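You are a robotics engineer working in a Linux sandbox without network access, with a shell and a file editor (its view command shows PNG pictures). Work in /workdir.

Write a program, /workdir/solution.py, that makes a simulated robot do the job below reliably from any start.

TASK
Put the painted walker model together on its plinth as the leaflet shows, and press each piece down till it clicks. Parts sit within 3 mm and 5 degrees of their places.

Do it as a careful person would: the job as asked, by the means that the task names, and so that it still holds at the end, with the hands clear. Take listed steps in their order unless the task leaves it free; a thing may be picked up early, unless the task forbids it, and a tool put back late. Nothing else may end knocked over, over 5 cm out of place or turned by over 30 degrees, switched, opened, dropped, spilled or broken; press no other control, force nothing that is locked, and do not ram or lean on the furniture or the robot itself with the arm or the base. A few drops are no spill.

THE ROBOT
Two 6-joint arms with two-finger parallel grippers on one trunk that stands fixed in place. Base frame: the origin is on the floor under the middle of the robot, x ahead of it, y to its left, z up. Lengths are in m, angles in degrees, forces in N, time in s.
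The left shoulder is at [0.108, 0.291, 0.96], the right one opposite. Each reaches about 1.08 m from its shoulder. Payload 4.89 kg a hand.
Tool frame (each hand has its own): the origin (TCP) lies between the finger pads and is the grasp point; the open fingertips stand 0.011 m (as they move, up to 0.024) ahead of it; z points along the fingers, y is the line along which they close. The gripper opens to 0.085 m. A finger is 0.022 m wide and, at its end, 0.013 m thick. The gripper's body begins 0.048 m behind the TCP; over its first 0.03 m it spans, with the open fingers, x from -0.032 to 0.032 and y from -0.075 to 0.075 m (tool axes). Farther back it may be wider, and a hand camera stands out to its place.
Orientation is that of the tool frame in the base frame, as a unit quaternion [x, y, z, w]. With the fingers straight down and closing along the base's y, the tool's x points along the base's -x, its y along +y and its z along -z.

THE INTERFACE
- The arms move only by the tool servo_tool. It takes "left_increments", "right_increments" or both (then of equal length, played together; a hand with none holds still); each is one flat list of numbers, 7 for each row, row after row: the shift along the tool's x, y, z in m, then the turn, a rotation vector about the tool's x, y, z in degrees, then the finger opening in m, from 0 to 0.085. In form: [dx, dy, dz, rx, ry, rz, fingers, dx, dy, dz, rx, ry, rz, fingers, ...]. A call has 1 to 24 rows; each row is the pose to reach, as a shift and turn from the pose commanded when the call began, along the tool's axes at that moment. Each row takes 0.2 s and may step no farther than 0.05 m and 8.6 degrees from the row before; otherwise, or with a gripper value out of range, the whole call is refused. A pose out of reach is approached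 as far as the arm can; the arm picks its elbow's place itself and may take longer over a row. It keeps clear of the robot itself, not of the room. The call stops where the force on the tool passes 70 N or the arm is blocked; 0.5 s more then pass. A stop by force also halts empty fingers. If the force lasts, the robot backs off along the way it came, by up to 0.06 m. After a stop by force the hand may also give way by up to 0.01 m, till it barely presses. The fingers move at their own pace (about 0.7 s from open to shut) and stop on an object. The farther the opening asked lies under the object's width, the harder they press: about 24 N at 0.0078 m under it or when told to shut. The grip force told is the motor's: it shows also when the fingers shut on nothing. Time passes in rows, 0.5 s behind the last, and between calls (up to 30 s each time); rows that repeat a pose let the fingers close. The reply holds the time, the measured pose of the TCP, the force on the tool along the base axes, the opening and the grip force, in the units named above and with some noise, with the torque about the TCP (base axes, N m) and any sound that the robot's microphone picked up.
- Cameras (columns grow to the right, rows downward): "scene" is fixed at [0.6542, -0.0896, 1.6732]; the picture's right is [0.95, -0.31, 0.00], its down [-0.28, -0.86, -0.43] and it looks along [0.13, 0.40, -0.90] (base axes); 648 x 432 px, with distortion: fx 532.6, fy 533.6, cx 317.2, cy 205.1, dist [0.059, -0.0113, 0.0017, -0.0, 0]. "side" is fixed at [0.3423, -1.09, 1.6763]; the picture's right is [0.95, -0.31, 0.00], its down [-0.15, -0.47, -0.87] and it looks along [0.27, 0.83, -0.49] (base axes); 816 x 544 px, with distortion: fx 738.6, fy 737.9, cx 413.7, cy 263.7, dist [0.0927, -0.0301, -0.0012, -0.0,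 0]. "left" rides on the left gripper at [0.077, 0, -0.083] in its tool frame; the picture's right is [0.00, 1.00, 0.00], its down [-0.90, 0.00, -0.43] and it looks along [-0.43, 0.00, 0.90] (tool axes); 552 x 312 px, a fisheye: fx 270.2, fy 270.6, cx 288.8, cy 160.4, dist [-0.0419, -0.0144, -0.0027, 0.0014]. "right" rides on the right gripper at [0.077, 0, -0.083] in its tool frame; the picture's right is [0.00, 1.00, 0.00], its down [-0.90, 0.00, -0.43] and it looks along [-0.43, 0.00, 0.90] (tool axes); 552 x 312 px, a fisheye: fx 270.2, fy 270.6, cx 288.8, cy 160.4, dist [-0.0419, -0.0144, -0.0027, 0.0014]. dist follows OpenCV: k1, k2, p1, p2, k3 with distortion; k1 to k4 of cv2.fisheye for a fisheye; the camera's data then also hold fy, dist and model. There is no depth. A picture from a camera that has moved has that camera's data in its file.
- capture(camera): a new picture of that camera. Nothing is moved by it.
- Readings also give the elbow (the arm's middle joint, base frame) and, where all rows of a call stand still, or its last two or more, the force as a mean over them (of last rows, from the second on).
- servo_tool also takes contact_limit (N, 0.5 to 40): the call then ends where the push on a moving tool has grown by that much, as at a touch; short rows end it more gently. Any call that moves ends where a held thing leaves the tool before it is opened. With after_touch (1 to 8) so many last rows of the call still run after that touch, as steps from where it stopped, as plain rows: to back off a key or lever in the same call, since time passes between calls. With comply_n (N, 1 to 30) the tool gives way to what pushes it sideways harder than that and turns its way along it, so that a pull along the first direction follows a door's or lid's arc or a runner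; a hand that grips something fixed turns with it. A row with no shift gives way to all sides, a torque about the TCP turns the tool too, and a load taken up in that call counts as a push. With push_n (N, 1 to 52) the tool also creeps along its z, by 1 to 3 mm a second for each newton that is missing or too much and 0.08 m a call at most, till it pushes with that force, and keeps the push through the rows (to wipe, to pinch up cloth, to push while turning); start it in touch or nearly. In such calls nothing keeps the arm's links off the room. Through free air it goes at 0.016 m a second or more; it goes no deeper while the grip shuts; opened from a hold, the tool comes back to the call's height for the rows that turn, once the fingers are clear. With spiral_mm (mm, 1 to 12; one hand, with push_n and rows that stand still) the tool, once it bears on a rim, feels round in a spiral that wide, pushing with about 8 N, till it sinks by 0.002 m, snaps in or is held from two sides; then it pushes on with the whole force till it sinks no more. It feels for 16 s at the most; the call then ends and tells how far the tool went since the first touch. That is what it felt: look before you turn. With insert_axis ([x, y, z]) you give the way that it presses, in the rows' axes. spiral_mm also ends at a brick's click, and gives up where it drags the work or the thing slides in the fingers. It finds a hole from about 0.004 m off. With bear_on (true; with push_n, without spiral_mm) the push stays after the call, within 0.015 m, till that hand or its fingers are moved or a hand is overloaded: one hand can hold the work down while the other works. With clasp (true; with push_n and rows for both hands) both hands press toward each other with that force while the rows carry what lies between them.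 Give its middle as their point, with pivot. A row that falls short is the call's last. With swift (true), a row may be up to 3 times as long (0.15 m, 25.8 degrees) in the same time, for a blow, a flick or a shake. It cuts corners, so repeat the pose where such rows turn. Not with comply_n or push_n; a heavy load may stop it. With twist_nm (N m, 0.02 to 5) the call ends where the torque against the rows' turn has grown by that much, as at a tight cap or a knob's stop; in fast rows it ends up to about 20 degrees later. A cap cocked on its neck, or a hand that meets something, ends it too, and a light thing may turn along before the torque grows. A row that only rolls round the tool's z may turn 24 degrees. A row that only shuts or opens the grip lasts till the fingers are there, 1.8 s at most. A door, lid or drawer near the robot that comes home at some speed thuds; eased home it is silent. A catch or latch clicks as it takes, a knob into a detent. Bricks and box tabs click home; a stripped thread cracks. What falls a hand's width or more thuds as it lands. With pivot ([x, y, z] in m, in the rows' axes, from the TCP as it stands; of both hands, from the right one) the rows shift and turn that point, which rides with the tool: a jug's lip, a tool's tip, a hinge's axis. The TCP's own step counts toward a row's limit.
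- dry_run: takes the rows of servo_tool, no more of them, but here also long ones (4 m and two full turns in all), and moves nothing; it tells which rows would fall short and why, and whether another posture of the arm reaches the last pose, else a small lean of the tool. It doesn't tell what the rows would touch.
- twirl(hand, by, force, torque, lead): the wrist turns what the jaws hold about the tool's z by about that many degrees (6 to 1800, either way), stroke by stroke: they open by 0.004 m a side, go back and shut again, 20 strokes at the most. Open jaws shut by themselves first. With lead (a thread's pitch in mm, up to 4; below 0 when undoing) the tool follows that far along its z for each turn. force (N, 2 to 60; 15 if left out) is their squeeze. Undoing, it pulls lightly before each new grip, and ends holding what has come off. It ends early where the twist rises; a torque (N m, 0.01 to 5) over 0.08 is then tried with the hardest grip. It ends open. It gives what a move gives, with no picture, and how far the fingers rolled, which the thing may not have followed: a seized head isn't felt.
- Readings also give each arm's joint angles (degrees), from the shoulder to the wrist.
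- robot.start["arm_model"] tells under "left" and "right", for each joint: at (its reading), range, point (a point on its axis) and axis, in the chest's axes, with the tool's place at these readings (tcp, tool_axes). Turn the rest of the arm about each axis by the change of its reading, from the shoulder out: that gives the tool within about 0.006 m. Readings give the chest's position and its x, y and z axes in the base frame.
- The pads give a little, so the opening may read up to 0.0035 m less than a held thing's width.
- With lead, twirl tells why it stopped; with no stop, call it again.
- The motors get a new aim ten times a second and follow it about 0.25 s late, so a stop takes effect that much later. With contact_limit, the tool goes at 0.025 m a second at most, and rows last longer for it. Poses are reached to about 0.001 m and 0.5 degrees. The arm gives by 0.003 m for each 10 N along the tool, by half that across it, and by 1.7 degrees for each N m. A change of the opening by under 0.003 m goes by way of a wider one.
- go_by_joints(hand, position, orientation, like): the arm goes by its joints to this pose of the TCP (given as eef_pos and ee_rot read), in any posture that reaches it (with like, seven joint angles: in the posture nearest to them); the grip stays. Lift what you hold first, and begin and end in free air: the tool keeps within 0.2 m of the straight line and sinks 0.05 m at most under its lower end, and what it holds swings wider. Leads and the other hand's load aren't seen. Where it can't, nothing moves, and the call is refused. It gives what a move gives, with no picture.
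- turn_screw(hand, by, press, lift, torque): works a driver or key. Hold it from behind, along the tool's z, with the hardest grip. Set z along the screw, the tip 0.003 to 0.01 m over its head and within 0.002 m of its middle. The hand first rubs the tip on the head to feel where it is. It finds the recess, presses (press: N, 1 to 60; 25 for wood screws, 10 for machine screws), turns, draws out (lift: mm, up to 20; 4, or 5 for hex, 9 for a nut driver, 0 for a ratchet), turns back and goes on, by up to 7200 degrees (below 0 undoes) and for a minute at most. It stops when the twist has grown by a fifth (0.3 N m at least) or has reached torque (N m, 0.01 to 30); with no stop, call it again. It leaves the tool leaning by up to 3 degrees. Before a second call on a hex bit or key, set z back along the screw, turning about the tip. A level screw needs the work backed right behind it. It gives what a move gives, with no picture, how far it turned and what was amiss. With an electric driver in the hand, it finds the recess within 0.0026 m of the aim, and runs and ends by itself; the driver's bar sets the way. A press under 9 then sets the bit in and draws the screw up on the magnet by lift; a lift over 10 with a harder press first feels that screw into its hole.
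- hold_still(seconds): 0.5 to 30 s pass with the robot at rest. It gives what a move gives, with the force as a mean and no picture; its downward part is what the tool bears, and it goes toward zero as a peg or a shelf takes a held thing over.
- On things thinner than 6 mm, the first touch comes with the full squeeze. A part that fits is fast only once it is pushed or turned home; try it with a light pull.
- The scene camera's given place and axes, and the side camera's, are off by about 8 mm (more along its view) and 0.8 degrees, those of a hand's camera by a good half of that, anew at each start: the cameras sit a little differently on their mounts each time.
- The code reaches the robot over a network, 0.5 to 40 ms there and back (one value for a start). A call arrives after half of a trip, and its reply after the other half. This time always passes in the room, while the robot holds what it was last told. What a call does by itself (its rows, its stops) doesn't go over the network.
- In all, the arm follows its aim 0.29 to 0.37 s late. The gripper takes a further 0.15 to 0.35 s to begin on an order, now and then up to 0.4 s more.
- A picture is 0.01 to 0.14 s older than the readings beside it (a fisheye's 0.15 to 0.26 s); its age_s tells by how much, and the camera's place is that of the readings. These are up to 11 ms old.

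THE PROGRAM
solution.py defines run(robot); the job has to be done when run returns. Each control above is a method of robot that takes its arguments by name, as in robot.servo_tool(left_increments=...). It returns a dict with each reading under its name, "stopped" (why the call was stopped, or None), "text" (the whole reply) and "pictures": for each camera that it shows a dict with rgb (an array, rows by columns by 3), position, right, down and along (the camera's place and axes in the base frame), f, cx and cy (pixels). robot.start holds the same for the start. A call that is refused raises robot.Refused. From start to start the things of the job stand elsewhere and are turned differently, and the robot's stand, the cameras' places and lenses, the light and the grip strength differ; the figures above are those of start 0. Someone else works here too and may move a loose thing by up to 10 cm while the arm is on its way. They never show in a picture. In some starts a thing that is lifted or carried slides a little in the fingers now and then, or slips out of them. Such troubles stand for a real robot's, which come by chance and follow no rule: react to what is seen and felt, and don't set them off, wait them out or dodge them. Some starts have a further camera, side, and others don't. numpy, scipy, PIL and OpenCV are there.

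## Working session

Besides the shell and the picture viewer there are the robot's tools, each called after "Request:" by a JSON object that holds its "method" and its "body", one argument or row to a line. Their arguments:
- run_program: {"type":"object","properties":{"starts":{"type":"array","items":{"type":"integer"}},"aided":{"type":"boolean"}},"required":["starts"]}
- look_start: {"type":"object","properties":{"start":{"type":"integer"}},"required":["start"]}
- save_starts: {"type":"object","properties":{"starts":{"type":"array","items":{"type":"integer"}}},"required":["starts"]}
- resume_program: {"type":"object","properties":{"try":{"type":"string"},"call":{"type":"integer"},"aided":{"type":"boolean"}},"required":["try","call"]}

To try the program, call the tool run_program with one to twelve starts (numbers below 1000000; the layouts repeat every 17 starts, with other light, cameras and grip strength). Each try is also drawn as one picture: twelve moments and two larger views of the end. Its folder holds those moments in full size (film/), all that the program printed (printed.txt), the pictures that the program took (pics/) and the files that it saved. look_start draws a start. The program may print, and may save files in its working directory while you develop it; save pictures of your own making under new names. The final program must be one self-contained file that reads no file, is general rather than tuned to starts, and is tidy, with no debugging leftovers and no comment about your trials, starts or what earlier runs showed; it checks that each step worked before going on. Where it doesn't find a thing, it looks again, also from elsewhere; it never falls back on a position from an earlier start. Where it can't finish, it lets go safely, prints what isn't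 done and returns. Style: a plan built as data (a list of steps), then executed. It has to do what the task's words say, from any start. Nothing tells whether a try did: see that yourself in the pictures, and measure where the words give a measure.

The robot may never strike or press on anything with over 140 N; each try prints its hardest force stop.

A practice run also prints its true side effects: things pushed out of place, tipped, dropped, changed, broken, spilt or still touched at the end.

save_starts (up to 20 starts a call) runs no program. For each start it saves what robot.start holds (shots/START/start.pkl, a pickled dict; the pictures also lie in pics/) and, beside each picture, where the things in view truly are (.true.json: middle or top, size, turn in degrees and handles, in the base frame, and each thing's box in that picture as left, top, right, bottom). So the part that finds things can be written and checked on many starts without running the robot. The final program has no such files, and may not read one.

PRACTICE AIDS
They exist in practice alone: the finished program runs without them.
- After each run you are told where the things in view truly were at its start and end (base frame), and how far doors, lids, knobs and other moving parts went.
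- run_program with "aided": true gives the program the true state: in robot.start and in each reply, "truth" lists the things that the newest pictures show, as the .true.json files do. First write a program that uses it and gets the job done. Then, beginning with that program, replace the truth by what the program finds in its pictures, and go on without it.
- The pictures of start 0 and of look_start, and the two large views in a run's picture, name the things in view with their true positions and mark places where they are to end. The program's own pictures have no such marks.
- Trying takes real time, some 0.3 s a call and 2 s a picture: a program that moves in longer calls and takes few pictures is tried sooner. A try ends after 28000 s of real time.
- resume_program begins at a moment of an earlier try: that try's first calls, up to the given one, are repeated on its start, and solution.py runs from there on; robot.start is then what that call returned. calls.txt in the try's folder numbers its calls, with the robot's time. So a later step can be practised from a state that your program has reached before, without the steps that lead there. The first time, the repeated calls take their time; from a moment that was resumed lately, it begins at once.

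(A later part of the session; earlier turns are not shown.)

```bash
cd /workdir; cat src/70_arm.py src/80_room.py
```

```text
# --------------------------------------------------------------------------------------
# The arms
# --------------------------------------------------------------------------------------

UPPER_ARM, FOREARM, ARM_RADIUS = 425, 392, 66
DOWN = turn(180 * Y)
LENS_SLANT = 25.5
LENS = pose((77, 0, -83)) @ turn(-LENS_SLANT * Y)


def raised(T, by):
    return pose(by * Z) @ T


def backed(T, by):
    return T @ pose(-by * Z)


class Slipped(Exception):
    """The part has left the fingers."""


@dataclass
class Load:
    """What a hand holds: its shape, its width between the pads, and its pose in the tool's
    frame, as it was taken and as it is now."""
    shape: Shape
    width: float
    taken: np.ndarray
    hold: np.ndarray


class Arm:
    """One arm with its gripper and camera, and its latest readings."""

    def __init__(self, robot, side):
        self.robot, self.side = robot, side
        self.sign = 1 if side == "left" else -1
        self.shoulder = 1000 * np.asarray(robot.start["chest position"]) + (60, 420 * self.sign, 0)
        self.sounds = ""
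        self.note(robot.start)
        self.opening, self.load = 85, None
        self.lens = inv(self.tool) @ camera_pose(robot.start["pictures"][side])
        self.mount, self.balance = None, 1

    def note(self, reply):
        rotation = Rotation.from_quat(reply[f"{self.side}_ee_rot"]).as_matrix()
        self.tool = pose(1000 * np.asarray(reply[f"{self.side}_eef_pos"]), rotation)
        self.width = 1000 * reply[f"{self.side}_grip_width"]
        self.force = np.asarray(reply[f"{self.side}_contact_force"])
        self.sounds += "".join(line for line in reply["text"].splitlines() if line.startswith("heard"))

    def wrist(self, T):
        """For a pose of the tool: the three corners of the wrist from the forearm's end on, as
        seen from the shoulder."""
        last = backed(T, 242)[:3, 3] - self.shoulder
        swing = np.arctan2(last[1], last[0]) + self.sign * np.arcsin(min(134 / norm(last[:2]), 1))
        hinge = np.array([-np.sin(swing), np.cos(swing), 0])
        middle = last - 100 * unit(np.cross(T[:3, 2], hinge))
        return middle + 134 * self.sign * hinge, middle, last

    def posture(self, T):
        """For a pose of the tool: how much reach is to spare, and the angle of the last joint."""
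        first, middle, last = self.wrist(T)
        return UPPER_ARM + FOREARM - norm(first), bearing(((middle - last) @ T[:3, 0], (last - middle) @ T[:3, 1]))

    def spine(self, T):
        """For a pose of the tool: points along the middle of the forearm and the wrist."""
        first, middle, last = self.wrist(T)
        span, way = norm(first), unit(first)
        along = min((UPPER_ARM ** 2 - FOREARM ** 2 + span ** 2) / (2 * span), UPPER_ARM)
        elbow = along * way + np.sqrt(UPPER_ARM ** 2 - along ** 2) * unit(Z - way[2] * way)
        links = np.linspace(elbow, first, 12), np.linspace(first, middle, 5), np.linspace(middle, last, 4)
        return self.shoulder + np.concatenate(links)

    def reaches(self, T, spare=2):
        reach, roll = self.posture(T)
        return reach >= spare and abs(roll) < 168

    def within_reach(self, T):
        """The same pose, drawn toward the shoulder if it lies too far out."""
        short = max(2 - self.posture(T)[0], 0)
        return pose(1.1 * short * unit((self.shoulder - T[:3, 3]) * (1, 1, 0))) @ T

    def facing(self, point, heading=0, lean=0):
        """The tool at a point with its fingers down, leaning away from the shoulder, then turned."""
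        return pose(point) @ turn((bearing(point - self.shoulder) + heading) * Z) @ turn(-lean * Y) @ DOWN

    def line(self, start, goal, pace=44):
        """Poses from start to goal that begin and end slowly and keep the last joint in its range."""
        roll = self.posture(goal)[1] - self.posture(start)[1]
        swing = untwist(inv(start) @ goal @ turn(-roll * Z))[3:]
        shift = goal[:3, 3] - start[:3, 3]
        count = int(np.ceil(max(norm(shift) / pace, norm(swing + roll * Z) / 7.8, 0.1)))
        speeds = np.r_[0.5, np.ones(count - 1), 0.4, 0.1] if pace > 10 and count > 1 else np.ones(count)
        return [self.within_reach(pose(shift * s) @ start @ turn(swing * s) @ turn(roll * s * Z))
                for s in np.cumsum(speeds) / speeds.sum()]

    def move(self, *goals, pace=44, rest=0, **options):
        """Go through these poses, `pace` mm a row, and rest some rows. Tells why it stopped, if it did."""
        corners = [self.tool, *goals]
        poses = [T for start, goal in zip(corners, goals) for T in self.line(start, goal, pace)]
        poses += [corners[-1]] * rest
        origin = self.tool
        for first in range(0, len(poses), 22):
            batch = poses[first:first + 22]
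            rows = [np.r_[untwist(inv(origin) @ T), self.opening] / (1000, 1000, 1000, 1, 1, 1, 1000) for T in batch]
            reply = self.robot.servo_tool(**{f"{self.side}_increments": np.ravel(rows).tolist()}, **options)
            self.note(reply)
            if self.load and (self.width < self.load.width - 6 or "left the tool" in (reply["stopped"] or "")):
                self.load = None
                raise Slipped
            if reply["stopped"]:
                return reply["stopped"]
            origin = batch[-1]
        return None

    def settle(self, goal, slack):
        """Correct the tool's place till it reads within `slack` of the goal."""
        for _ in range(3):
            if norm(self.tool[:2, 3] - goal[:2, 3]) < slack and abs(self.tool[2, 3] - goal[2, 3]) < 0.8:
                break
            self.move(goal, rest=1)

    def set_fingers(self, opening):
        self.opening = min(opening, 85)
        self.move(rest=5)

    def look(self):
        picture = self.robot.capture(camera=self.side)["pictures"][self.side]
        tool = pose(self.tool[:3, 3], (camera_pose(picture) @ inv(self.lens))[:3, :3])
        view = View(picture, tool @ self.lens, (gripper(int(np.clip(self.width, 0, 85))), tool), self.balance)
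        if self.mount is not None:
            view.remount(self.mount)
        return view

    def vantages(self, point, distance, heading, slant):
        """Poses from which the camera sees a point, those most like the wish first."""
        options = sorted(itertools.product(range(-150, 151, 25), range(-25, 66, 10)),
                         key=lambda option: abs(option[0] - heading) + 3 * abs(option[1] - slant))
        for h, s in options:
            T = self.facing(point, h, s - LENS_SLANT) @ turn(-LENS_SLANT * Y) @ pose(-distance * Z) @ inv(LENS)
            if self.reaches(T, 15):
                yield T


# --------------------------------------------------------------------------------------
# Taking hold
# --------------------------------------------------------------------------------------

LEANS = (0, 12, -12, 24, -24, 35, -35, 43, -43, 50, -50, 56, -56)


@dataclass
class Grasp:
    """A way to move a piece: the tool's pose and opening to take it, and those to leave it,
    on the table or, if it `fits`, on the model."""
    cost: float
    arm: Arm
    width: float
    take: np.ndarray
    opening: float
    leave: np.ndarray = None
    release: float = None
    fits: bool = False

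    def carried(self, T):
        """Where a part is left that was taken at T."""
        return self.leave @ inv(self.take) @ T


def stands(T):
    return angle(T[:3, 2], Z) < 10


def lowest(shape, T):
    return apply(T, shape.corners)[:, 2].min()


def handholds(kind, T, leans=LEANS):
    """Ways to hold a part that stands at T: the tool's poses that come to the same, the width
    between the pads, and a cost."""
    for grip, flip, lean in itertools.product(kind.grips, (0, 180) if kind.period else (0,), leans):
        for bite in (5 + min(abs(lean) / 7, 6), 4)[:1 + (abs(lean) > 40)]:
            tilt = np.radians(abs(lean))
            pads = pose((grip.x, grip.y, grip.low + bite * np.cos(tilt) + 11 * np.sin(tilt)))
            axes = turn((grip.bearing - 90 + flip) * Z) @ turn(lean * Y) @ DOWN
            hold = backed(pads @ axes, fingertip(grip.width) - bite)
            cost = abs(lean) / 12 + 2 * kind.grips.index(grip) + 2 * (bite == 4)
            yield [T @ twin @ hold for twin in kind.twins], grip.width, cost


def compass(step):
    return [turn(yaw * Z)[:3, 0] for yaw in range(0, 360, step)]


def hinges(kind, T):
    """The level lines across a fallen part, about which it has toppled."""
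    ways = [T[:3, :3] @ way for way in compass(90 if kind.period else 15)]
    flattest = min(abs(way[2]) for way in ways)
    return [way for way in ways if abs(way[2]) < flattest + 0.1]


def pinches(kind, T, ways, slack):
    """The same as `handholds` for a part at any pose, closing along any of these ways. The pads
    meet it opposite each other, to within `slack`."""
    cloud, centroid = apply(T, kind.shape.cloud), apply(T, kind.shape.centroid)
    floor = lowest(kind.shape, T) + 1.5
    for way, lean, along in itertools.product(ways, LEANS, (-12, -6, 0, 8, 16)):
        x = unit(np.cross(way, -Z))
        tips = pose(centroid + along * T[:3, 2], np.c_[x, way, np.cross(x, way)]) @ turn(lean * Y) @ pose(8 * Z)
        tips = raised(tips, max(floor - apply(tips, lattice((-11, 11), (-30, 30), [0]))[..., 2].min(), 0))
        local = apply(inv(tips), cloud)
        beside = np.maximum(np.abs(local[:, 0]) - 11, local[:, 2])
        surely, maybe = local[beside < -2], local[beside < 2]
        if len(surely) < 12 or local[:, 2].min() < -55:
            continue
        low, high = surely[:, 1].min(), surely[:, 1].max()
        left, right = surely[surely[:, 1] < low + 1.5], surely[surely[:, 1] > high - 1.5]
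        askew = cKDTree(left[:, ::2]).query(right[:, ::2])[0].min()
        vague = np.ptp(maybe[:, 1]) - (high - low)
        if max(askew, vague + 1) < slack and high - low < 82:
            tool = tips @ pose((0, (low + high) / 2, -fingertip(high - low)))
            lever = norm(apply(inv(tips), centroid)[::2] + (0, 8))
            yield [tool], high - low, abs(lean) / 24 + vague + max(askew - 4, 0) + lever / 5


def righting(shape, hold, width, tumbles):
    """How to set a held part on the table at the origin, as upright as the hand allows, or else
    on its side: the tool's pose, and a cost for the tilt and the fall that are left. The hand
    leans farther for a part that has been let go aslant before."""
    centred = pose(-shape.middle * (1, 1, 0))
    tool, hand = centred @ inv(hold), whole_hand(int(width))
    clear = np.where(hand.corners[:, 2] < -30, 7, 1.1)
    options = []
    for most in np.array((40, 48, 56, 64)) + 20 * (tumbles % 3):
        tilt = max(angle(tool[:3, 2], -Z) - most, 0)
        tilt = max(tilt, 90) if tilt > 60 else tilt
        back = turn(tilt * unit(np.cross(tool[:3, 2], -Z)))
        part = lowest(shape, back @ centred)
        fall = max(part - (apply(back @ tool, hand.corners)[:, 2] - clear).min(), 0)
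        cost = tilt / 2 + 1.5 * fall + (angle((back @ tool)[:3, 2], -Z) / 40) ** 2
        options.append((raised(back @ tool, fall - part), cost))
    return min(options, key=lambda option: option[1])


# --------------------------------------------------------------------------------------
# What is known of the room, and how to move in it
# --------------------------------------------------------------------------------------

@dataclass(eq=False)
class Piece:
    """A part of the kit. Its pose is None unless it is known to lie loose; `near` is where
    to look for it first; `tumbles` tells how often it was let go aslant."""
    kind: Kind
    place: np.ndarray
    pose: np.ndarray = None
    rating: float = 0
    near: np.ndarray = None
    fitted: bool = False
    tumbles: int = 0

    def lose(self, near):
        self.pose, self.near, self.fitted = None, near, False


def within_easy_reach(arm, piece):
    holds = handholds(piece.kind, piece.pose, LEANS[:3]) if stands(piece.pose) else ()
    return any(arm.reaches(T) for poses, _, _ in holds for T in poses)


@cache
def model_of(pieces):
    solids = [moved(piece.place, solid) for piece in pieces for solid in piece.kind.shape.solids]
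    return Shape(PLINTH.shape.solids + solids)


def much_alike(T, U):
    """Whether two poses of the tool put the fingers in much the same place."""
    between = inv(T) @ U
    return norm(between[:3, 3]) < 15 and angle(between[:3, 2], Z) < 15 and abs(between[1, 1]) > 0.87


class Room:
    """Where things are. `clutter` holds points on things that are not of the kit, and `setbacks`
    the poses of the tool at which a part could not be taken or fitted."""

    def __init__(self):
        self.pieces = [Piece(kind, pose(place)) for kind, place in LEAFLET]
        self.plinth = self.leaflet = self.table = None
        self.clutter, self.setbacks = np.zeros((0, 3)), []

    @property
    def level(self):
        return self.plinth[2, 3]

    @property
    def site(self):
        """The place of the plinth, with axes square to the leaflet once that is known."""
        return pose(self.plinth[:3, 3], (self.plinth if self.leaflet is None else self.leaflet)[:3, :3])

    @property
    def model(self):
        """The shape of the plinth with all that is fitted on it."""
        return model_of(tuple(piece for piece in self.pieces if piece.fitted))

    def seat(self, piece):
        return self.plinth @ piece.place

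    def loose(self, but=None):
        return [(piece.kind.shape, piece.pose) for piece in self.pieces if piece.pose is not None and piece is not but]

    def things(self, but=None):
        """The (shape, pose) of all that is in a known place."""
        fitted = [(piece.kind.shape, self.seat(piece)) for piece in self.pieces if piece.fitted and piece is not but]
        return [(PLINTH.shape, self.plinth), *fitted, *self.loose(but)]

    def points(self, but=None):
        return np.concatenate([apply(T, shape.cloud) for shape, T in self.things(but)])

    def obstacles(self):
        return np.r_[self.points(), self.clutter[::3]]

    def set_clutter(self, points):
        self.clutter = points[cKDTree(self.points()[:, :2]).query(points[:, :2])[0] > 9]

    @staticmethod
    def gaps(shape, T, points, far):
        """The distances of those points from a shape that are nearer than `far`."""
        local = apply(inv(T), points)
        local = local[((local > shape.corners.min(0) - far) & (local < shape.corners.max(0) + far)).all(1)]
        gaps = shape.clearance(local)
        return gaps[gaps < far]

    def off_leaflet(self, points):
        """How far these points keep from the leaflet, which leans back from its foot."""
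        if self.leaflet is None:
            return np.inf
        _, y, z = apply(inv(self.leaflet), points).T
        return np.maximum(0.52 * z - 0.85 * y, z - 260).min()

    def elbow_room(self, arm, T, points):
        """How far the forearm and the wrist keep from the table, the leaflet and these points."""
        spine = arm.spine(T)
        high = points[points[:, 2] > spine[:, 2].min() - ARM_RADIUS - 60]
        return cdist(spine, high).min(initial=min(spine[:, 2].min() - self.level, self.off_leaflet(spine))) - ARM_RADIUS

    def is_clear(self, arm, T, points, margin, height):
        """Whether the arm, the hand and its load keep a margin from all, and a height over the table."""
        bodies = [(whole_hand(int(np.clip(max(arm.opening, arm.width), 0, 85))), T)]
        bodies += [(arm.load.shape, T @ arm.load.hold)] if arm.load else []
        corners = np.concatenate([apply(U, shape.corners) for shape, U in bodies])
        return (corners[:, 2].min() > self.level + height
                and min(self.off_leaflet(corners), self.elbow_room(arm, T, points)) > margin
                and not any(len(self.gaps(shape, U, points, margin)) for shape, U in bodies))

    def strain(self, arm, T, opening, points, withdrawn):
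        """How awkward it is to have the tool at a pose with this opening, and `withdrawn` from
        there; inf if it can't be."""
        hand = whole_hand(int(opening))
        if not arm.reaches(T) or apply(T, hand.corners[hand.corners[:, 2] < -30])[:, 2].min() < self.level + 6:
            return np.inf
        gap = min(self.gaps(hand, withdrawn(T, by), points, 7).min(initial=7) for by in (0, 22, 45))
        space = min(min(self.elbow_room(arm, U, points), self.off_leaflet(apply(U, hand.corners)) - 4)
                    for U in (T, withdrawn(T, 65)))
        if gap < 0.5 or space < 0:
            return np.inf
        reach, roll = arm.posture(T)
        clutter = len(self.gaps(hand, T, self.clutter, 3))
        return ((7 - gap) ** 2 / 8 + max(4 - space / 4, 0) + max(1 - reach / 20, 0) + abs(roll) / 200
                + min(np.sqrt(clutter) / 2, 6) + 5 * sum(much_alike(T, U) for U in self.setbacks))

    def easiest(self, arm, poses, width, margins, points):
        """Of some poses of the tool, and margins beside the part: the least strain, its pose and opening."""
        best = np.inf, None, None
        for T in sorted(poses, key=lambda T: abs(arm.posture(T)[1])):
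            shut = self.strain(arm, T, width, points, raised) if abs(arm.posture(T)[1]) / 200 < best[0] else np.inf
            for rank, margin in enumerate(margins):
                if rank + shut < best[0]:
                    opening = min(width + 2 * margin, 85)
                    strain = rank + max(shut, self.strain(arm, T, opening, points, backed))
                    best = min(best, (strain, T, opening), key=lambda option: option[0])
        return best

    def takes(self, arm, piece, holds):
        """Those holds on a piece that the arm can come to."""
        points = self.points(but=piece)
        for poses, width, cost in holds:
            near = points[(norm(points - poses[0][:3, 3], axis=1) < 330) | (points[:, 2] > self.level + 70)]
            strain, take, opening = self.easiest(arm, poses, width, (9, 5, 2.5), near)
            if strain < np.inf:
                yield Grasp(cost + strain + 3 * (opening < width + 6), arm, width, take, opening)

    def fitting(self, arm, piece, T):
        """The best way to take a piece from T straight to its seat, if there is one."""
        points, grasps = self.points(but=piece), []
        for grasp in self.takes(arm, piece, handholds(piece.kind, T, LEANS[:3])) if stands(T) else ():
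            poses = [self.seat(piece) @ twin @ inv(T) @ grasp.take for twin in piece.kind.twins]
            strain, grasp.leave, grasp.release = self.easiest(arm, poses, grasp.width, (5, 2.5), points)
            grasp.cost += strain + angle(grasp.take[:3, 2], -Z) / 3
            grasp.fits = True
            grasps += [grasp] * (grasp.leave is not None)
        return min(grasps, key=lambda grasp: grasp.cost, default=None)

    def free_spots(self, fitter, piece, near):
        """Places well inside the table where a piece can wait within the fitting arm's reach."""
        spots = apply(self.site, lattice(np.arange(-400, 400, 15), np.arange(-100, 400, 15), [0]).reshape(-1, 3))
        inside = -(spots[:, :2] @ self.table[:, :2].T + self.table[:, 2]).max(1)
        crowd = cKDTree(np.r_[self.points(but=piece), self.clutter][:, :2])
        shape = piece.kind.shape
        space = crowd.query(spots[:, :2])[0] - norm((shape.corners - shape.middle)[:, :2], axis=1).max()
        reach = np.array([fitter.posture(fitter.facing(spot + 40 * Z))[0] for spot in spots])
        appeal = np.minimum(space, 40) + np.minimum(inside, 50) / 2 + np.minimum(reach, 50) / 5
        appeal -= norm(spots - near, axis=1) / 40
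        appeal[(space < 8) | (inside < 0) | (reach < 20)] = -np.inf
        for _ in range(6):
            if appeal.max() > -np.inf:
                spot = spots[appeal.argmax()]
                appeal[norm(spots - spot, axis=1) < 40] = -np.inf
                yield spot

    def shifting(self, arms, piece, away=(0, 0, 0)):
        """The best way to stand a piece on a free spot about so far away."""
        kind, T, options = piece.kind, piece.pose, []
        holds = list(handholds(kind, T) if stands(T) else pinches(kind, T, hinges(kind, T), 4))
        for arm in arms:
            for grasp in self.takes(arm, piece, holds):
                tool, cost = righting(kind.shape, inv(grasp.take) @ T, grasp.width, piece.tumbles)
                grasp.cost += cost + 6 * arms.index(arm)
                options.append((grasp, tool))
        return self.placing(arms[0], piece, options, T[:3, 3] + away)

    def freeing(self, arms, piece):
        """The best way to lift a piece out of a tight place by any hold, and lay it down as it lay."""
        kind, T = piece.kind, piece.pose
        holds = list(pinches(kind, T, compass(15), 9))
        foot = np.r_[apply(T, kind.shape.middle)[:2], lowest(kind.shape, T)]
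        options = [(grasp, pose(-foot) @ grasp.take) for arm in arms for grasp in self.takes(arm, piece, holds)]
        return self.placing(arms[0], piece, options, foot)

    def placing(self, fitter, piece, options, near):
        """Of some grasps, each with the tool's pose to leave the piece at the origin: the best
        that brings it to a free spot. If it then stands, it can be fitted from there."""
        T, points = piece.pose, self.points(but=piece)
        options = sorted(options, key=lambda option: option[0].cost)[:10]
        for (grasp, tool), spot in itertools.product(options, self.free_spots(fitter, piece, near)):
            poses = [pose(spot) @ turn(yaw * Z) @ tool for yaw in range(0, 360, 30)]
            _, grasp.leave, grasp.release = self.easiest(grasp.arm, poses, grasp.width, (8, 4), points)
            if grasp.leave is not None:
                left = grasp.carried(T)
                if not stands(left) or self.fitting(fitter, piece, left):
                    return grasp
        return None

    def clearing(self, arms, other, piece):
        """The best way to move another piece off, if it lies close by this one."""
        def gap(T):
            return cdist(apply(piece.pose, piece.kind.shape.cloud[::4]), apply(T, other.kind.shape.cloud[::4])).min()

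        grasp = gap(other.pose) < 35 and self.shifting(arms, other, 150 * unit((other.pose - piece.pose)[:3, 3]))
        return grasp if grasp and gap(grasp.carried(other.pose)) > gap(other.pose) + 10 else None

    def route(self, arm, goal, margin):
        """The corners of a way to the goal: up, across and down, no higher than it need be."""
        points = self.obstacles()
        for height in min(arm.tool[2, 3], goal[2, 3]) + np.arange(0, 260, 15):
            first, last = (arm.within_reach(raised(T, max(height - T[2, 3], 0))) for T in (arm.tool, goal))
            way = first, last, *arm.line(first, last, 20)
            if all(self.is_clear(arm, T, points, margin, margin + 11) for T in way):
                break
        return first, last
```

```bash
cd /workdir; cat src/90_job.py
```

```text
# --------------------------------------------------------------------------------------
# The job
# --------------------------------------------------------------------------------------

# The middle and half size of the stretch that the arms reach, at about the height of a table.
WORKSPACE = pose((700, 0, 740)), (400, 800)

# Heading, slant and distance of the looks at the plinth; places beside it to look at.
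PLINTH_TOUR = ((0, 5, 220), (-50, 45, 190), (-100, 25, 220), (-150, 5, 190),
               (50, 25, 190), (100, 10, 220), (150, 35, 190))
BESIDE = (-20, 80), (170, 0)
BEYOND = (170, 210), (-20, 230), (-230, 210), (-230, 0)
AROUND = (-140, 25), (-50, 25), (0, 0), (50, 25), (140, 25)
OUTSKIRTS = (-390, -20), (-390, 210), (0, -60), (320, 100)

# Where to try beside the aim, in the tool's axes, when a part stands on the rim of its stud.
NUDGES = (0, 0), (0, 0), (1.5, 0), (-1.5, 0), (0, 1.3), (0, -1.3), (3, 0), (-3, 0)
TRIES = 7

# The rating from which a sighting is taken for a part.
SURE = 0.37


class Stuck(Exception):
    """A step can't be done."""


def share_out(sightings, pieces):
    """Give each piece the best sighting of its kind that no better one overlaps; an upright one is
    preferred. Also tells which leave a doubt: weak ones, those from one picture, and close rivals."""
    chosen, doubtful = {}, []
    ranking = sorted(sightings, key=lambda sighting: -sighting.rating - 0.27 / (3 + angle(sighting.pose[:3, 2], Z)))
    for sighting in ranking:
        waiting = [piece for piece in pieces if piece.kind is sighting.kind and piece not in chosen]
        if waiting and not any(sighting.overlaps(other.kind.shape, other.pose) for other in chosen.values()):
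            chosen[waiting[0]] = sighting
    for best in chosen.values():
        others = [other for other in chosen.values() if other is not best]
        rivals = [rival for rival in ranking
                  if rival.kind is best.kind and rival.rating > best.rating - 0.12 and rival not in chosen.values()
                  and not rival.agrees(best.pose, 6, 20)
                  and not any(rival.overlaps(other.kind.shape, other.pose) for other in others)]
        if rivals or best.rating < SURE + 0.07 or best.witnesses < 2:
            doubtful += [best, *rivals[:1]]
    return chosen, doubtful


class Job:
    def __init__(self, robot):
        self.robot, self.room = robot, Room()
        self.arms = [Arm(robot, side) for side in ("left", "right")]
        self.first_views, self.first_places, self.kinds_seen = [], None, set()

    @property
    def fitter(self):
        return self.arms[0]

    # Moving and looking

    def park(self, arm):
        home = pose(arm.shoulder + (390, 30 * arm.sign, 140)) @ DOWN
        if norm(arm.tool[:3, 3] - home[:3, 3]) > 20:
            arm.move(arm.within_reach(raised(arm.tool, max(home[2, 3] - 80 - arm.tool[2, 3], 0))), home)

    def go(self, arm, goal, land=True):
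        """Travel through free air to the goal, or to above it, with the other arm out of the way."""
        self.park(self.arms[arm is self.fitter])
        for margin in (14, 60):
            first, last = self.room.route(arm, goal, margin)
            if not arm.move(first, first, last, last, *[goal] * land, rest=2):
                return
            #@ LOG('bump', tool=arm.tool, goal=goal)
            arm.move(arm.within_reach(raised(arm.tool, 40)))
        raise Stuck("the arm's way is blocked")

    def look_at(self, arm, point, distance, heading=0, slant=15):
        points = self.room.obstacles()
        for T in arm.vantages(point, distance, heading, slant):
            if self.room.is_clear(arm, T, points, 20, 50):
                self.go(arm, T)
                return arm.look()
        return self.look_at(arm, point, distance + 40, heading, slant) if distance < 700 else arm.look()

    def look_over(self, places, heading=0):
        return [self.look_at(self.fitter, apply(self.room.site, (x, y, 20)), 260, heading) for x, y in places]

    # Finding the plinth

    def spot_plinth(self, pictures):
        """Where the room's cameras seem to show the plinth, the likeliest first."""
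        sightings = []
        for view in map(View, pictures):
            guesses = Overview([view], *WORKSPACE, 4).guesses(PLINTH.shape, UPRIGHT, 360, 3)
            sightings += [Sighting(PLINTH, T, (6, 6, 20, 0.01, 0.01, 5)).examine([view], []) for _, T in guesses]
        return sorted(sightings, key=lambda sighting: -sighting.rating)[:3]

    def confirm_plinth(self, rough):
        """Look at the plinth from close by, with the arm that reaches it best."""
        self.room.plinth = rough.pose
        self.arms.sort(key=lambda arm: -arm.posture(arm.facing(rough.middle))[0])
        view = self.look_at(self.fitter, rough.middle, 230, 0, 5)
        overviews = (Overview([view], raised(rough.pose, level), (160, 160), 3) for level in (-15, 0, 15))
        sightings = [Sighting(PLINTH, T, (6, 6, 10, 0.01, 0.01, 5)).examine([view], [])
                     for overview in overviews for _, T in overview.guesses(PLINTH.shape, UPRIGHT, 360, 2)]
        for sighting in sightings:
            view.balance = white_balance([view], sighting.pose)
            sighting.examine([view], [], around(3))
        best = max(sightings, key=lambda sighting: sighting.rating, default=Sighting(PLINTH, rough.pose))
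        #@ LOG('plinth', rough=rough.pose, pose=best.pose, rating=best.rating)
        self.room.plinth = best.pose
        return best.rating > 0.4

    def tour_plinth(self):
        """Look at the plinth from all round, and true the fitting hand's camera on it. Tells
        whether all the pictures show it in one place."""
        room, arm = self.room, self.fitter
        views = [self.look_at(arm, apply(room.plinth, SAND * Z), distance, heading, slant)
                 for heading, slant, distance in PLINTH_TOUR] + self.look_over(BESIDE)
        correction = calibrate(views, room.plinth)
        if correction is None:
            return False
        site = raised(room.plinth, correction[6])
        balance = white_balance(views, site)
        for view in views:
            view.balance = balance
        poses = [align(PLINTH.shape, T, views, [], ON_TABLE, starts=around(4, 2)) for T in (site, site @ turn(180 * Z))]
        plinth = max(poses, key=lambda T: rate(PLINTH.shape, T, views, []))
        #@ LOG('tour', ratings=np.round([rate(PLINTH.shape, plinth, [view], []) for view in views], 2))
        if min(rate(PLINTH.shape, plinth, [view], []) for view in views) < 0.4:
            return False
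        room.plinth, arm.mount, arm.balance, self.first_views = plinth, correction[:6], balance, views
        #@ LOG('calibrated', correction=correction, plinth=room.plinth, side=arm.side, balance=balance)
        return True

    def find_plinth(self):
        cameras = [name for name in ("scene", "side") if name in self.robot.start["pictures"]]
        pictures = [self.robot.start["pictures"][name] for name in cameras]
        for _ in range(4):
            if any(map(self.confirm_plinth, self.spot_plinth(pictures))) and self.tour_plinth():
                return
            for arm in self.arms:
                self.park(arm)
            pictures = [self.robot.capture(camera=name)["pictures"][name] for name in cameras]
        raise Stuck("the plinth was not found")

    def track_model(self, views, others):
        """Follow small shifts of the model. Tells whether the views show it there."""
        room = self.room
        poses = [align(room.model, room.plinth, views, others, (2, 2, 0.01, 0.01, 0.01, 1), starts=starts)
                 for starts in (around(0, 0), around(3))]
        rating, plinth = max(((rate(room.model, T, views, others), T) for T in poses), key=lambda fit: fit[0])
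        #@ LOG('model', was=room.plinth, plinth=plinth, rating=rating)
        if rating > 0.3:
            room.plinth = plinth
        return rating > 0.3

    def find_model(self):
        """Look for the model again, all round its last place."""
        room = self.room
        for heading in (0, 90, -90):
            views = [self.look_at(self.fitter, room.plinth[:3, 3], 380, heading + side, 15) for side in (-40, 40)]
            guesses = Overview(views, room.plinth, (180, 180), 3).guesses(PLINTH.shape, UPRIGHT, 360, 4)
            poses = [room.plinth] + [T for _, T in guesses]
            poses = [align(room.model, T, views, [], ON_TABLE, starts=around(4)) for T in poses]
            ratings = [rate(room.model, T, views, []) for T in poses]
            #@ LOG('refound', was=room.plinth, plinth=poses[np.argmax(ratings)], rating=max(ratings))
            if max(ratings) > 0.3:
                room.plinth = poses[np.argmax(ratings)]
                return
        raise Stuck("the plinth was not found again")

    def true_camera(self, arm):
        """True the other hand's camera on the model, whose place is known."""
        room = self.room
        view = self.look_at(arm, apply(room.plinth, SAND * Z), 240)
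        seen = align(room.model, room.plinth, [view], room.loose(), (4, 4, 4, 0.5, 0.5, 0.5), view.pose, around(3, 3))
        arm.mount = untwist(inv(view.told) @ room.plinth @ inv(seen) @ view.pose)
        view.remount(arm.mount)
        arm.balance = white_balance([view], room.plinth)
        #@ LOG('calibrated', correction=arm.mount, plinth=room.plinth, side=arm.side, balance=arm.balance)

    # Finding the parts

    def earlier_views(self, kind, T):
        """The first pictures of the table, unless they may show a part of the kit at this pose."""
        vacant = kind in self.kinds_seen and self.first_places.query(apply(T, kind.shape.middle))[0] > 25
        return self.first_views if vacant else ()

    def sightings_of(self, kind, overviews, rests, count):
        """The likeliest places of a kind of part, lying in any of these ways."""
        known = self.room.things()
        guesses = [(score, rest, T) for overview in overviews for rest in rests
                   for score, T in overview.guesses(kind.shape, rest, kind.period if rest is UPRIGHT else 360, count)]
        guesses.sort(key=lambda guess: -guess[0])
        likely = (Sighting(kind, T, ON_TABLE if rest is UPRIGHT else ASKEW, self.earlier_views(kind, T))
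                  for score, rest, T in guesses if score > 0.25 * guesses[0][0])
        apart = (sighting for sighting in likely if self.room.off_leaflet(sighting.middle[None]) > 0
                 and not any(sighting.overlaps(*thing) for thing in known))
        return [sighting.examine(overviews[0].views, known) for sighting in itertools.islice(apart, count)]

    def identify(self, pieces, sightings, views):
        """Share the sightings out among the pieces, with closer looks where there is a doubt."""
        headings, looked = (0, 100, -100), []
        for _ in range(6):
            before = len(looked)
            for point in (sighting.middle for sighting in share_out(sightings, pieces)[1]):
                looks = [number for number, other in enumerate(looked) if norm(point - other) < 40]
                if len(looks) < len(headings) and max(looks, default=-1) < before:
                    looked.append(point)
                    views.append(self.look_at(self.fitter, point, 180, headings[len(looks)], 30))
            for sighting in sightings:
                if any(norm(sighting.middle - point) < 60 for point in looked[before:]):
                    sighting.examine(views, self.room.things())
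            #@ LOG('looked', n=len(looked) - before)
        #@ for piece, sighting in share_out(sightings, pieces)[0].items(): LOG('found', name=piece.kind.name, pose=sighting.pose, rating=sighting.rating, rivals=sorted([(s.rating, s.pose) for s in sightings if s.kind is piece.kind], key=lambda r: -r[0])[:4])
        return share_out(sightings, pieces)[0]

    def find_parts(self):
        room, views = self.room, self.first_views + self.look_over(BEYOND)
        room.leaflet = leaflet_in(views, room.plinth)
        site, half_size = room.site @ pose(100 * Y), (430, 280)
        room.set_clutter(clutter_in(views, site, half_size))
        #@ LOG('leaflet', foot=inv(room.plinth) @ room.leaflet, clutter=len(room.clutter))
        overview, kinds = Overview(views, site, half_size), dict.fromkeys(piece.kind for piece in room.pieces)
        sightings = [sighting for kind in kinds for sighting in self.sightings_of(kind, [overview], [UPRIGHT], 12)]
        for piece, sighting in self.identify(room.pieces, sightings, views).items():
            if sighting.rating > SURE:
                piece.pose, piece.rating = sighting.pose, sighting.rating
        room.set_clutter(room.clutter)
        room.table = ConvexHull(room.points()[:, :2]).equations
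        self.first_places = cKDTree(room.points())
        self.kinds_seen = set(kinds) - {piece.kind for piece in room.pieces if piece.pose is None}

    def search_in(self, piece, views, site, half_size, least, fallen=True):
        """Look for a piece in these views, standing or `fallen`: on the table, the plinth or its stud."""
        room, kind = self.room, piece.kind
        overviews = [Overview(views, site, half_size), Overview(views, raised(room.plinth, SAND), (76, 60))]
        sightings = self.sightings_of(kind, overviews, [UPRIGHT], 16)
        sightings += self.sightings_of(kind, overviews, kind.falls if fallen else (), 24)
        sightings += [sighting.tilted(22 * way).examine(views, room.things()) for way in compass(60)
                      for sighting in sorted(sightings, key=lambda sighting: -sighting.rating)[:2]]
        sightings += [Sighting(kind, raised(room.seat(piece), z), ASKEW).examine(views, room.things())
                      for z in (0, 3.5, 7)]
        best = self.identify([piece], sightings, views)[piece]
        if best.rating > least:
            piece.pose, piece.rating = best.pose, best.rating
            room.set_clutter(room.clutter)

    def strays(self, views, near):
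        """The loose pieces round a place that the views no longer show where they were."""
        for piece in self.room.pieces:
            if piece.pose is not None and norm(piece.pose[:3, 3] - near) < 150:
                seen = Sighting(piece.kind, piece.pose).examine(views, self.room.things(but=piece))
                #@ LOG('neighbour', name=piece.kind.name, was=piece.pose, pose=seen.pose, rating=seen.rating, expected=piece.rating)
                if seen.rating < 0.6 * piece.rating or not seen.agrees(piece.pose, 3, 8):
                    piece.lose(piece.pose[:3, 3])
                    yield piece

    def search(self, piece):
        """Look for a lost piece from all round where it was last, then all over the table. Its
        neighbours may have been knocked or moved too."""
        room, views = self.room, []
        if piece.near is not None:
            near = np.r_[piece.near[:2], room.level]
            views = [self.look_at(self.fitter, near, 280, heading, slant) for heading, slant in AROUND]
            if norm(near - room.plinth[:3, 3]) < 100 and not self.track_model(views, room.loose()):
                self.find_model()
            for lost in [piece, *self.strays(views, near)]:
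                site = pose((*lost.near[:2], room.level))
                self.search_in(lost, views, site, (150, 150), max(SURE - 0.03, 0.7 * lost.rating))
        for heading, fallen in ((0, piece.near is not None), (75, True)):
            if piece.pose is None:
                views += self.look_over(BESIDE + BEYOND + OUTSKIRTS, heading)
                self.search_in(piece, views, room.site @ pose(90 * Y), (530, 320), SURE - 0.03, fallen)
        if piece.pose is None:
            raise Stuck(f"the {piece.kind.name} was not found")

    # Handling

    def pick_up(self, piece, grasp, trusting):
        """Take the piece, if it is still where it was seen. Tells whether the hand holds it."""
        arm, kind, others = grasp.arm, piece.kind, self.room.things(but=piece)
        hold = inv(grasp.take) @ piece.pose
        if arm.mount is None:
            self.true_camera(arm)
        arm.opening = grasp.opening
        self.go(arm, arm.within_reach(backed(grasp.take, 65)))
        seen = Sighting(kind, piece.pose).examine([arm.look()], others, starts=around(4))
        #@ LOG('pregrasp', name=kind.name, was=piece.pose, pose=seen.pose, rating=seen.rating, expected=piece.rating, cost=grasp.cost, take=grasp.take, opening=grasp.opening, side=arm.side)
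        there = seen.agrees(piece.pose, 4, 10) and seen.rating > 0.6 * piece.rating
        T = seen.pose if there else piece.pose
        piece.lose(T[:3, 3])
        if not (there or trusting):
            return False
        take = T @ inv(hold)
        if not arm.move(take, pace=5, rest=1, contact_limit=8):
            arm.settle(take, 1)
            arm.set_fingers(0)
            #@ LOG('closed', width=arm.width, expected=grasp.width, tool=arm.tool, take=take, force=arm.force)
            if abs(arm.width - grasp.width) < 4.5:
                doubt = (2, 2, 0.2, 0.5, 0.5, 3) if stands(T) else (2, 2, 1, 3, 3, 3)
                taken = inv(arm.tool) @ align(kind.shape, T, [arm.look()], others, doubt, starts=around(2))
                arm.load, arm.sounds = Load(kind.shape, arm.width, taken, taken), ""
                #@ LOG('inhand', hold=arm.load.hold, planned=hold)
                return True
            arm.set_fingers(grasp.opening)
        #@ LOG('missed', tool=arm.tool, take=take, force=arm.force)
        self.room.setbacks.append(take)
        arm.move(arm.within_reach(backed(take, 65)), pace=15)
        return False

    def check_hold(self, arm):
        """See whether the part has slid in the fingers; gives the view."""
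        view, load, across = arm.look(), arm.load, arm.tool[:3, 1]
        level = unit(np.cross(across, -Z))
        pads = pose(arm.tool[:3, 3], np.c_[level, across, np.cross(level, across)])
        slides = lattice([0], [0], range(-3, 19, 3), [0], range(-10, 11, 5), [0]).reshape(-1, 6)
        doubt = 0.4, 0.4, 6, 0.7, 3, 1.5
        T = align(load.shape, arm.tool @ load.taken, [view], self.room.things(), doubt, pads, slides)
        #@ LOG('hover', hold=inv(arm.tool) @ T, before=load.hold, rating=rate(load.shape, T, [view], self.room.things()), width=arm.width)
        load.hold = inv(arm.tool) @ T
        return view

    def take_aim(self, arm):
        """See how the part sits in the fingers and where the model stands."""
        view = self.check_hold(arm)
        return self.track_model([view], [(arm.load.shape, arm.tool @ arm.load.hold), *self.room.loose()])

    def let_go(self, arm, opening):
        arm.load = None
        arm.move(pose(arm.force * (0.15, 0.15, 0.3)) @ arm.tool)
        arm.set_fingers(opening)
        #@ LOG('released', tool=arm.tool, force=arm.force)
        arm.move(arm.within_reach(backed(arm.tool, 30)), pace=10)
        arm.move(arm.within_reach(backed(arm.tool, 35)), rest=2)

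    def set_down(self, piece, arm, goal, opening):
        """Carry the held piece to a pose on the table and leave it there."""
        self.go(arm, raised(goal, 28) @ inv(arm.load.hold))
        self.check_hold(arm)
        leave = goal @ inv(arm.load.hold)
        if not arm.move(raised(leave, 5), pace=5, contact_limit=3):
            arm.move(raised(leave, -3), pace=1, contact_limit=3)
        #@ LOG('setdown', tool=arm.tool, leave=leave, force=arm.force)
        self.let_go(arm, opening)
        piece.lose(goal[:3, 3])
        piece.tumbles += not stands(goal)
        if angle(goal[:3, 2], Z) < 1 and abs(goal[2, 3] - self.room.level) < 1:
            piece.pose = goal

    def press(self, arm, leave):
        """Press the held part down toward its seat. Tells whether it is home."""
        if "snap" not in arm.sounds:
            arm.move(raised(leave, -3), pace=1, contact_limit=6)
            #@ LOG('touch', tool=arm.tool, leave=leave, force=arm.force, sounds=arm.sounds, width=arm.width)
        if "snap" not in arm.sounds and arm.tool[2, 3] - leave[2, 3] < 4:
            arm.move(raised(arm.tool, -8), pace=1, contact_limit=18)
            #@ LOG('press', tool=arm.tool, leave=leave, force=arm.force, sounds=arm.sounds, width=arm.width)
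        return "snap" in arm.sounds or abs(arm.tool[2, 3] - leave[2, 3]) < 1.5

    def insert(self, arm, place):
        """Bring the held part to this pose on the plinth and press it home. Tells whether that worked."""
        def leave():
            return self.room.plinth @ place @ inv(arm.load.hold)

        def hover(height):
            """Above the seat and a little outward, to pass the walls of the model."""
            return self.room.plinth @ pose((*0.1 * place[:2, 3], height)) @ place @ inv(arm.load.hold)

        if norm((arm.tool - leave())[:3, 3]) < STUD + 2 and self.press(arm, leave()):
            return True
        self.go(arm, hover(25), land=False)
        if not self.take_aim(arm):
            self.find_model()
            self.go(arm, hover(25), land=False)
        for nudge in NUDGES:
            arm.move(hover(18), pace=5, rest=2, contact_limit=6)
            self.take_aim(arm)
            aim = leave() @ pose((*nudge, 0))
            above = raised(aim, STUD + 1.5)
            if not arm.move(above, pace=4, rest=1, contact_limit=6):
                arm.settle(above, 0.45)
            elif arm.tool[2, 3] > above[2, 3] + 4:
                #@ LOG('blocked', tool=arm.tool, leave=leave())
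                break
            #@ LOG('above', tool=arm.tool, leave=leave(), nudge=nudge)
            if self.press(arm, aim):
                return True
        return False

    def is_seated(self, arm, piece):
        """Whether the picture shows the piece at its place."""
        room, view = self.room, arm.look()
        self.track_model([view], room.loose())
        seen = Sighting(piece.kind, room.seat(piece), (1, 1, 1, 1, 1, 2)).examine([view], room.things(but=piece))
        #@ LOG('fitted', name=piece.kind.name, goal=room.seat(piece), seen=seen.pose, rating=seen.rating)
        return seen.rating > 0.25 and seen.agrees(room.seat(piece), 3, 5)

    def handle(self, piece, grasp, trusting):
        """Move a piece once, as the grasp tells."""
        room, origin = self.room, piece.pose
        arm, goal = grasp.arm, grasp.carried(origin)
        place = inv(room.plinth) @ goal
        #@ LOG('plan', name=piece.kind.name, fitting=grasp.fits, tilt=angle(origin[:3, 2], Z), left=angle(goal[:3, 2], Z), at=origin, to=goal, cost=grasp.cost)
        if not self.pick_up(piece, grasp, trusting):
            return
        try:
            if not grasp.fits:
                self.set_down(piece, arm, goal, grasp.release)
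            elif self.insert(arm, place):
                self.let_go(arm, grasp.release)
                piece.fitted = True
                if not self.is_seated(arm, piece):
                    piece.lose(goal[:3, 3])
            else:
                room.setbacks.append(grasp.leave)
                self.set_down(piece, arm, origin, grasp.opening)
        except Slipped:
            #@ LOG('slipped', tool=arm.tool, sounds=arm.sounds)
            piece.lose(arm.tool[:3, 3])
            arm.move(arm.within_reach(raised(arm.tool, 40)))

    def work_on(self, piece, next_grasp):
        """Handle a loose piece for as long as there is a next grasp; look for it whenever it is lost."""
        before = None
        for _ in range(TRIES):
            if piece.pose is None and not piece.fitted:
                self.search(piece)
            grasp = not piece.fitted and next_grasp(piece)
            if not grasp:
                return
            unmoved = before is not None and before.agrees(piece.pose, 3, 7)
            before = Sighting(piece.kind, piece.pose)
            self.handle(piece, grasp, trusting=unmoved)

    def gather(self):
        """Bring far parts within reach while the model is too low to be in the arm's way."""
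        room, arms = self.room, self.arms
        for piece in room.pieces:
            self.work_on(piece, lambda far: not within_easy_reach(self.fitter, far) and room.shifting(arms, far))

    def fit(self, piece):
        """Put a piece in its place, if need be by way of a better spot, or once its neighbours are off."""
        room, arms = self.room, self.arms
        for anyhow in (False, True, True):
            self.work_on(piece, lambda _: (room.fitting(self.fitter, piece, piece.pose) or room.shifting(arms, piece)
                                           or anyhow and room.freeing(arms, piece)))
            if piece.fitted:
                return
            for other in room.pieces:
                if other is not piece and other.pose is not None and piece.pose is not None:
                    self.work_on(other, lambda near: room.clearing(arms, near, piece))
        raise Stuck(f"the {piece.kind.name} could not be put in its place")

    def inspect(self):
        room = self.room
        views = [self.look_at(self.fitter, apply(room.plinth, 90 * Z), 260, heading, 35) for heading in (-60, 60)]
        if not self.track_model(views, []):
            raise Stuck("the model does not look as the leaflet shows it")

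    def leave_off(self):
        """Put down what is still held, and take the hands clear."""
        for arm in self.arms:
            if arm.load:
                with contextlib.suppress(Slipped):
                    fall = lowest(arm.load.shape, arm.tool @ arm.load.hold) - self.room.level
                    arm.move(raised(arm.tool, -fall - 3), pace=4, contact_limit=3)
                    self.let_go(arm, arm.width + 8)
            self.park(arm)


@dataclass
class Step:
    name: str
    action: callable
    arguments: tuple = ()


def make_plan(job):
    fits = [Step(f"fit the {piece.kind.name}", job.fit, (piece,)) for piece in job.room.pieces]
    return [Step("find the plinth", job.find_plinth),
            Step("find the parts", job.find_parts),
            Step("gather the far parts", job.gather),
            *fits[:2],
            Step("gather the far parts that were hemmed in", job.gather),
            *fits[2:],
            Step("look the model over", job.inspect)]


def run(robot):
    job = Job(robot)
    #@ globals()['JOB'] = job
    plan = make_plan(job)
    for number, step in enumerate(plan):
        try:
            step.action(*step.arguments)
        except (Stuck, robot.Refused) as reason:
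            print(f"Stopped: {reason}. Not done: {', '.join(step.name for step in plan[number:])}.")
            break
    job.leave_off()
```

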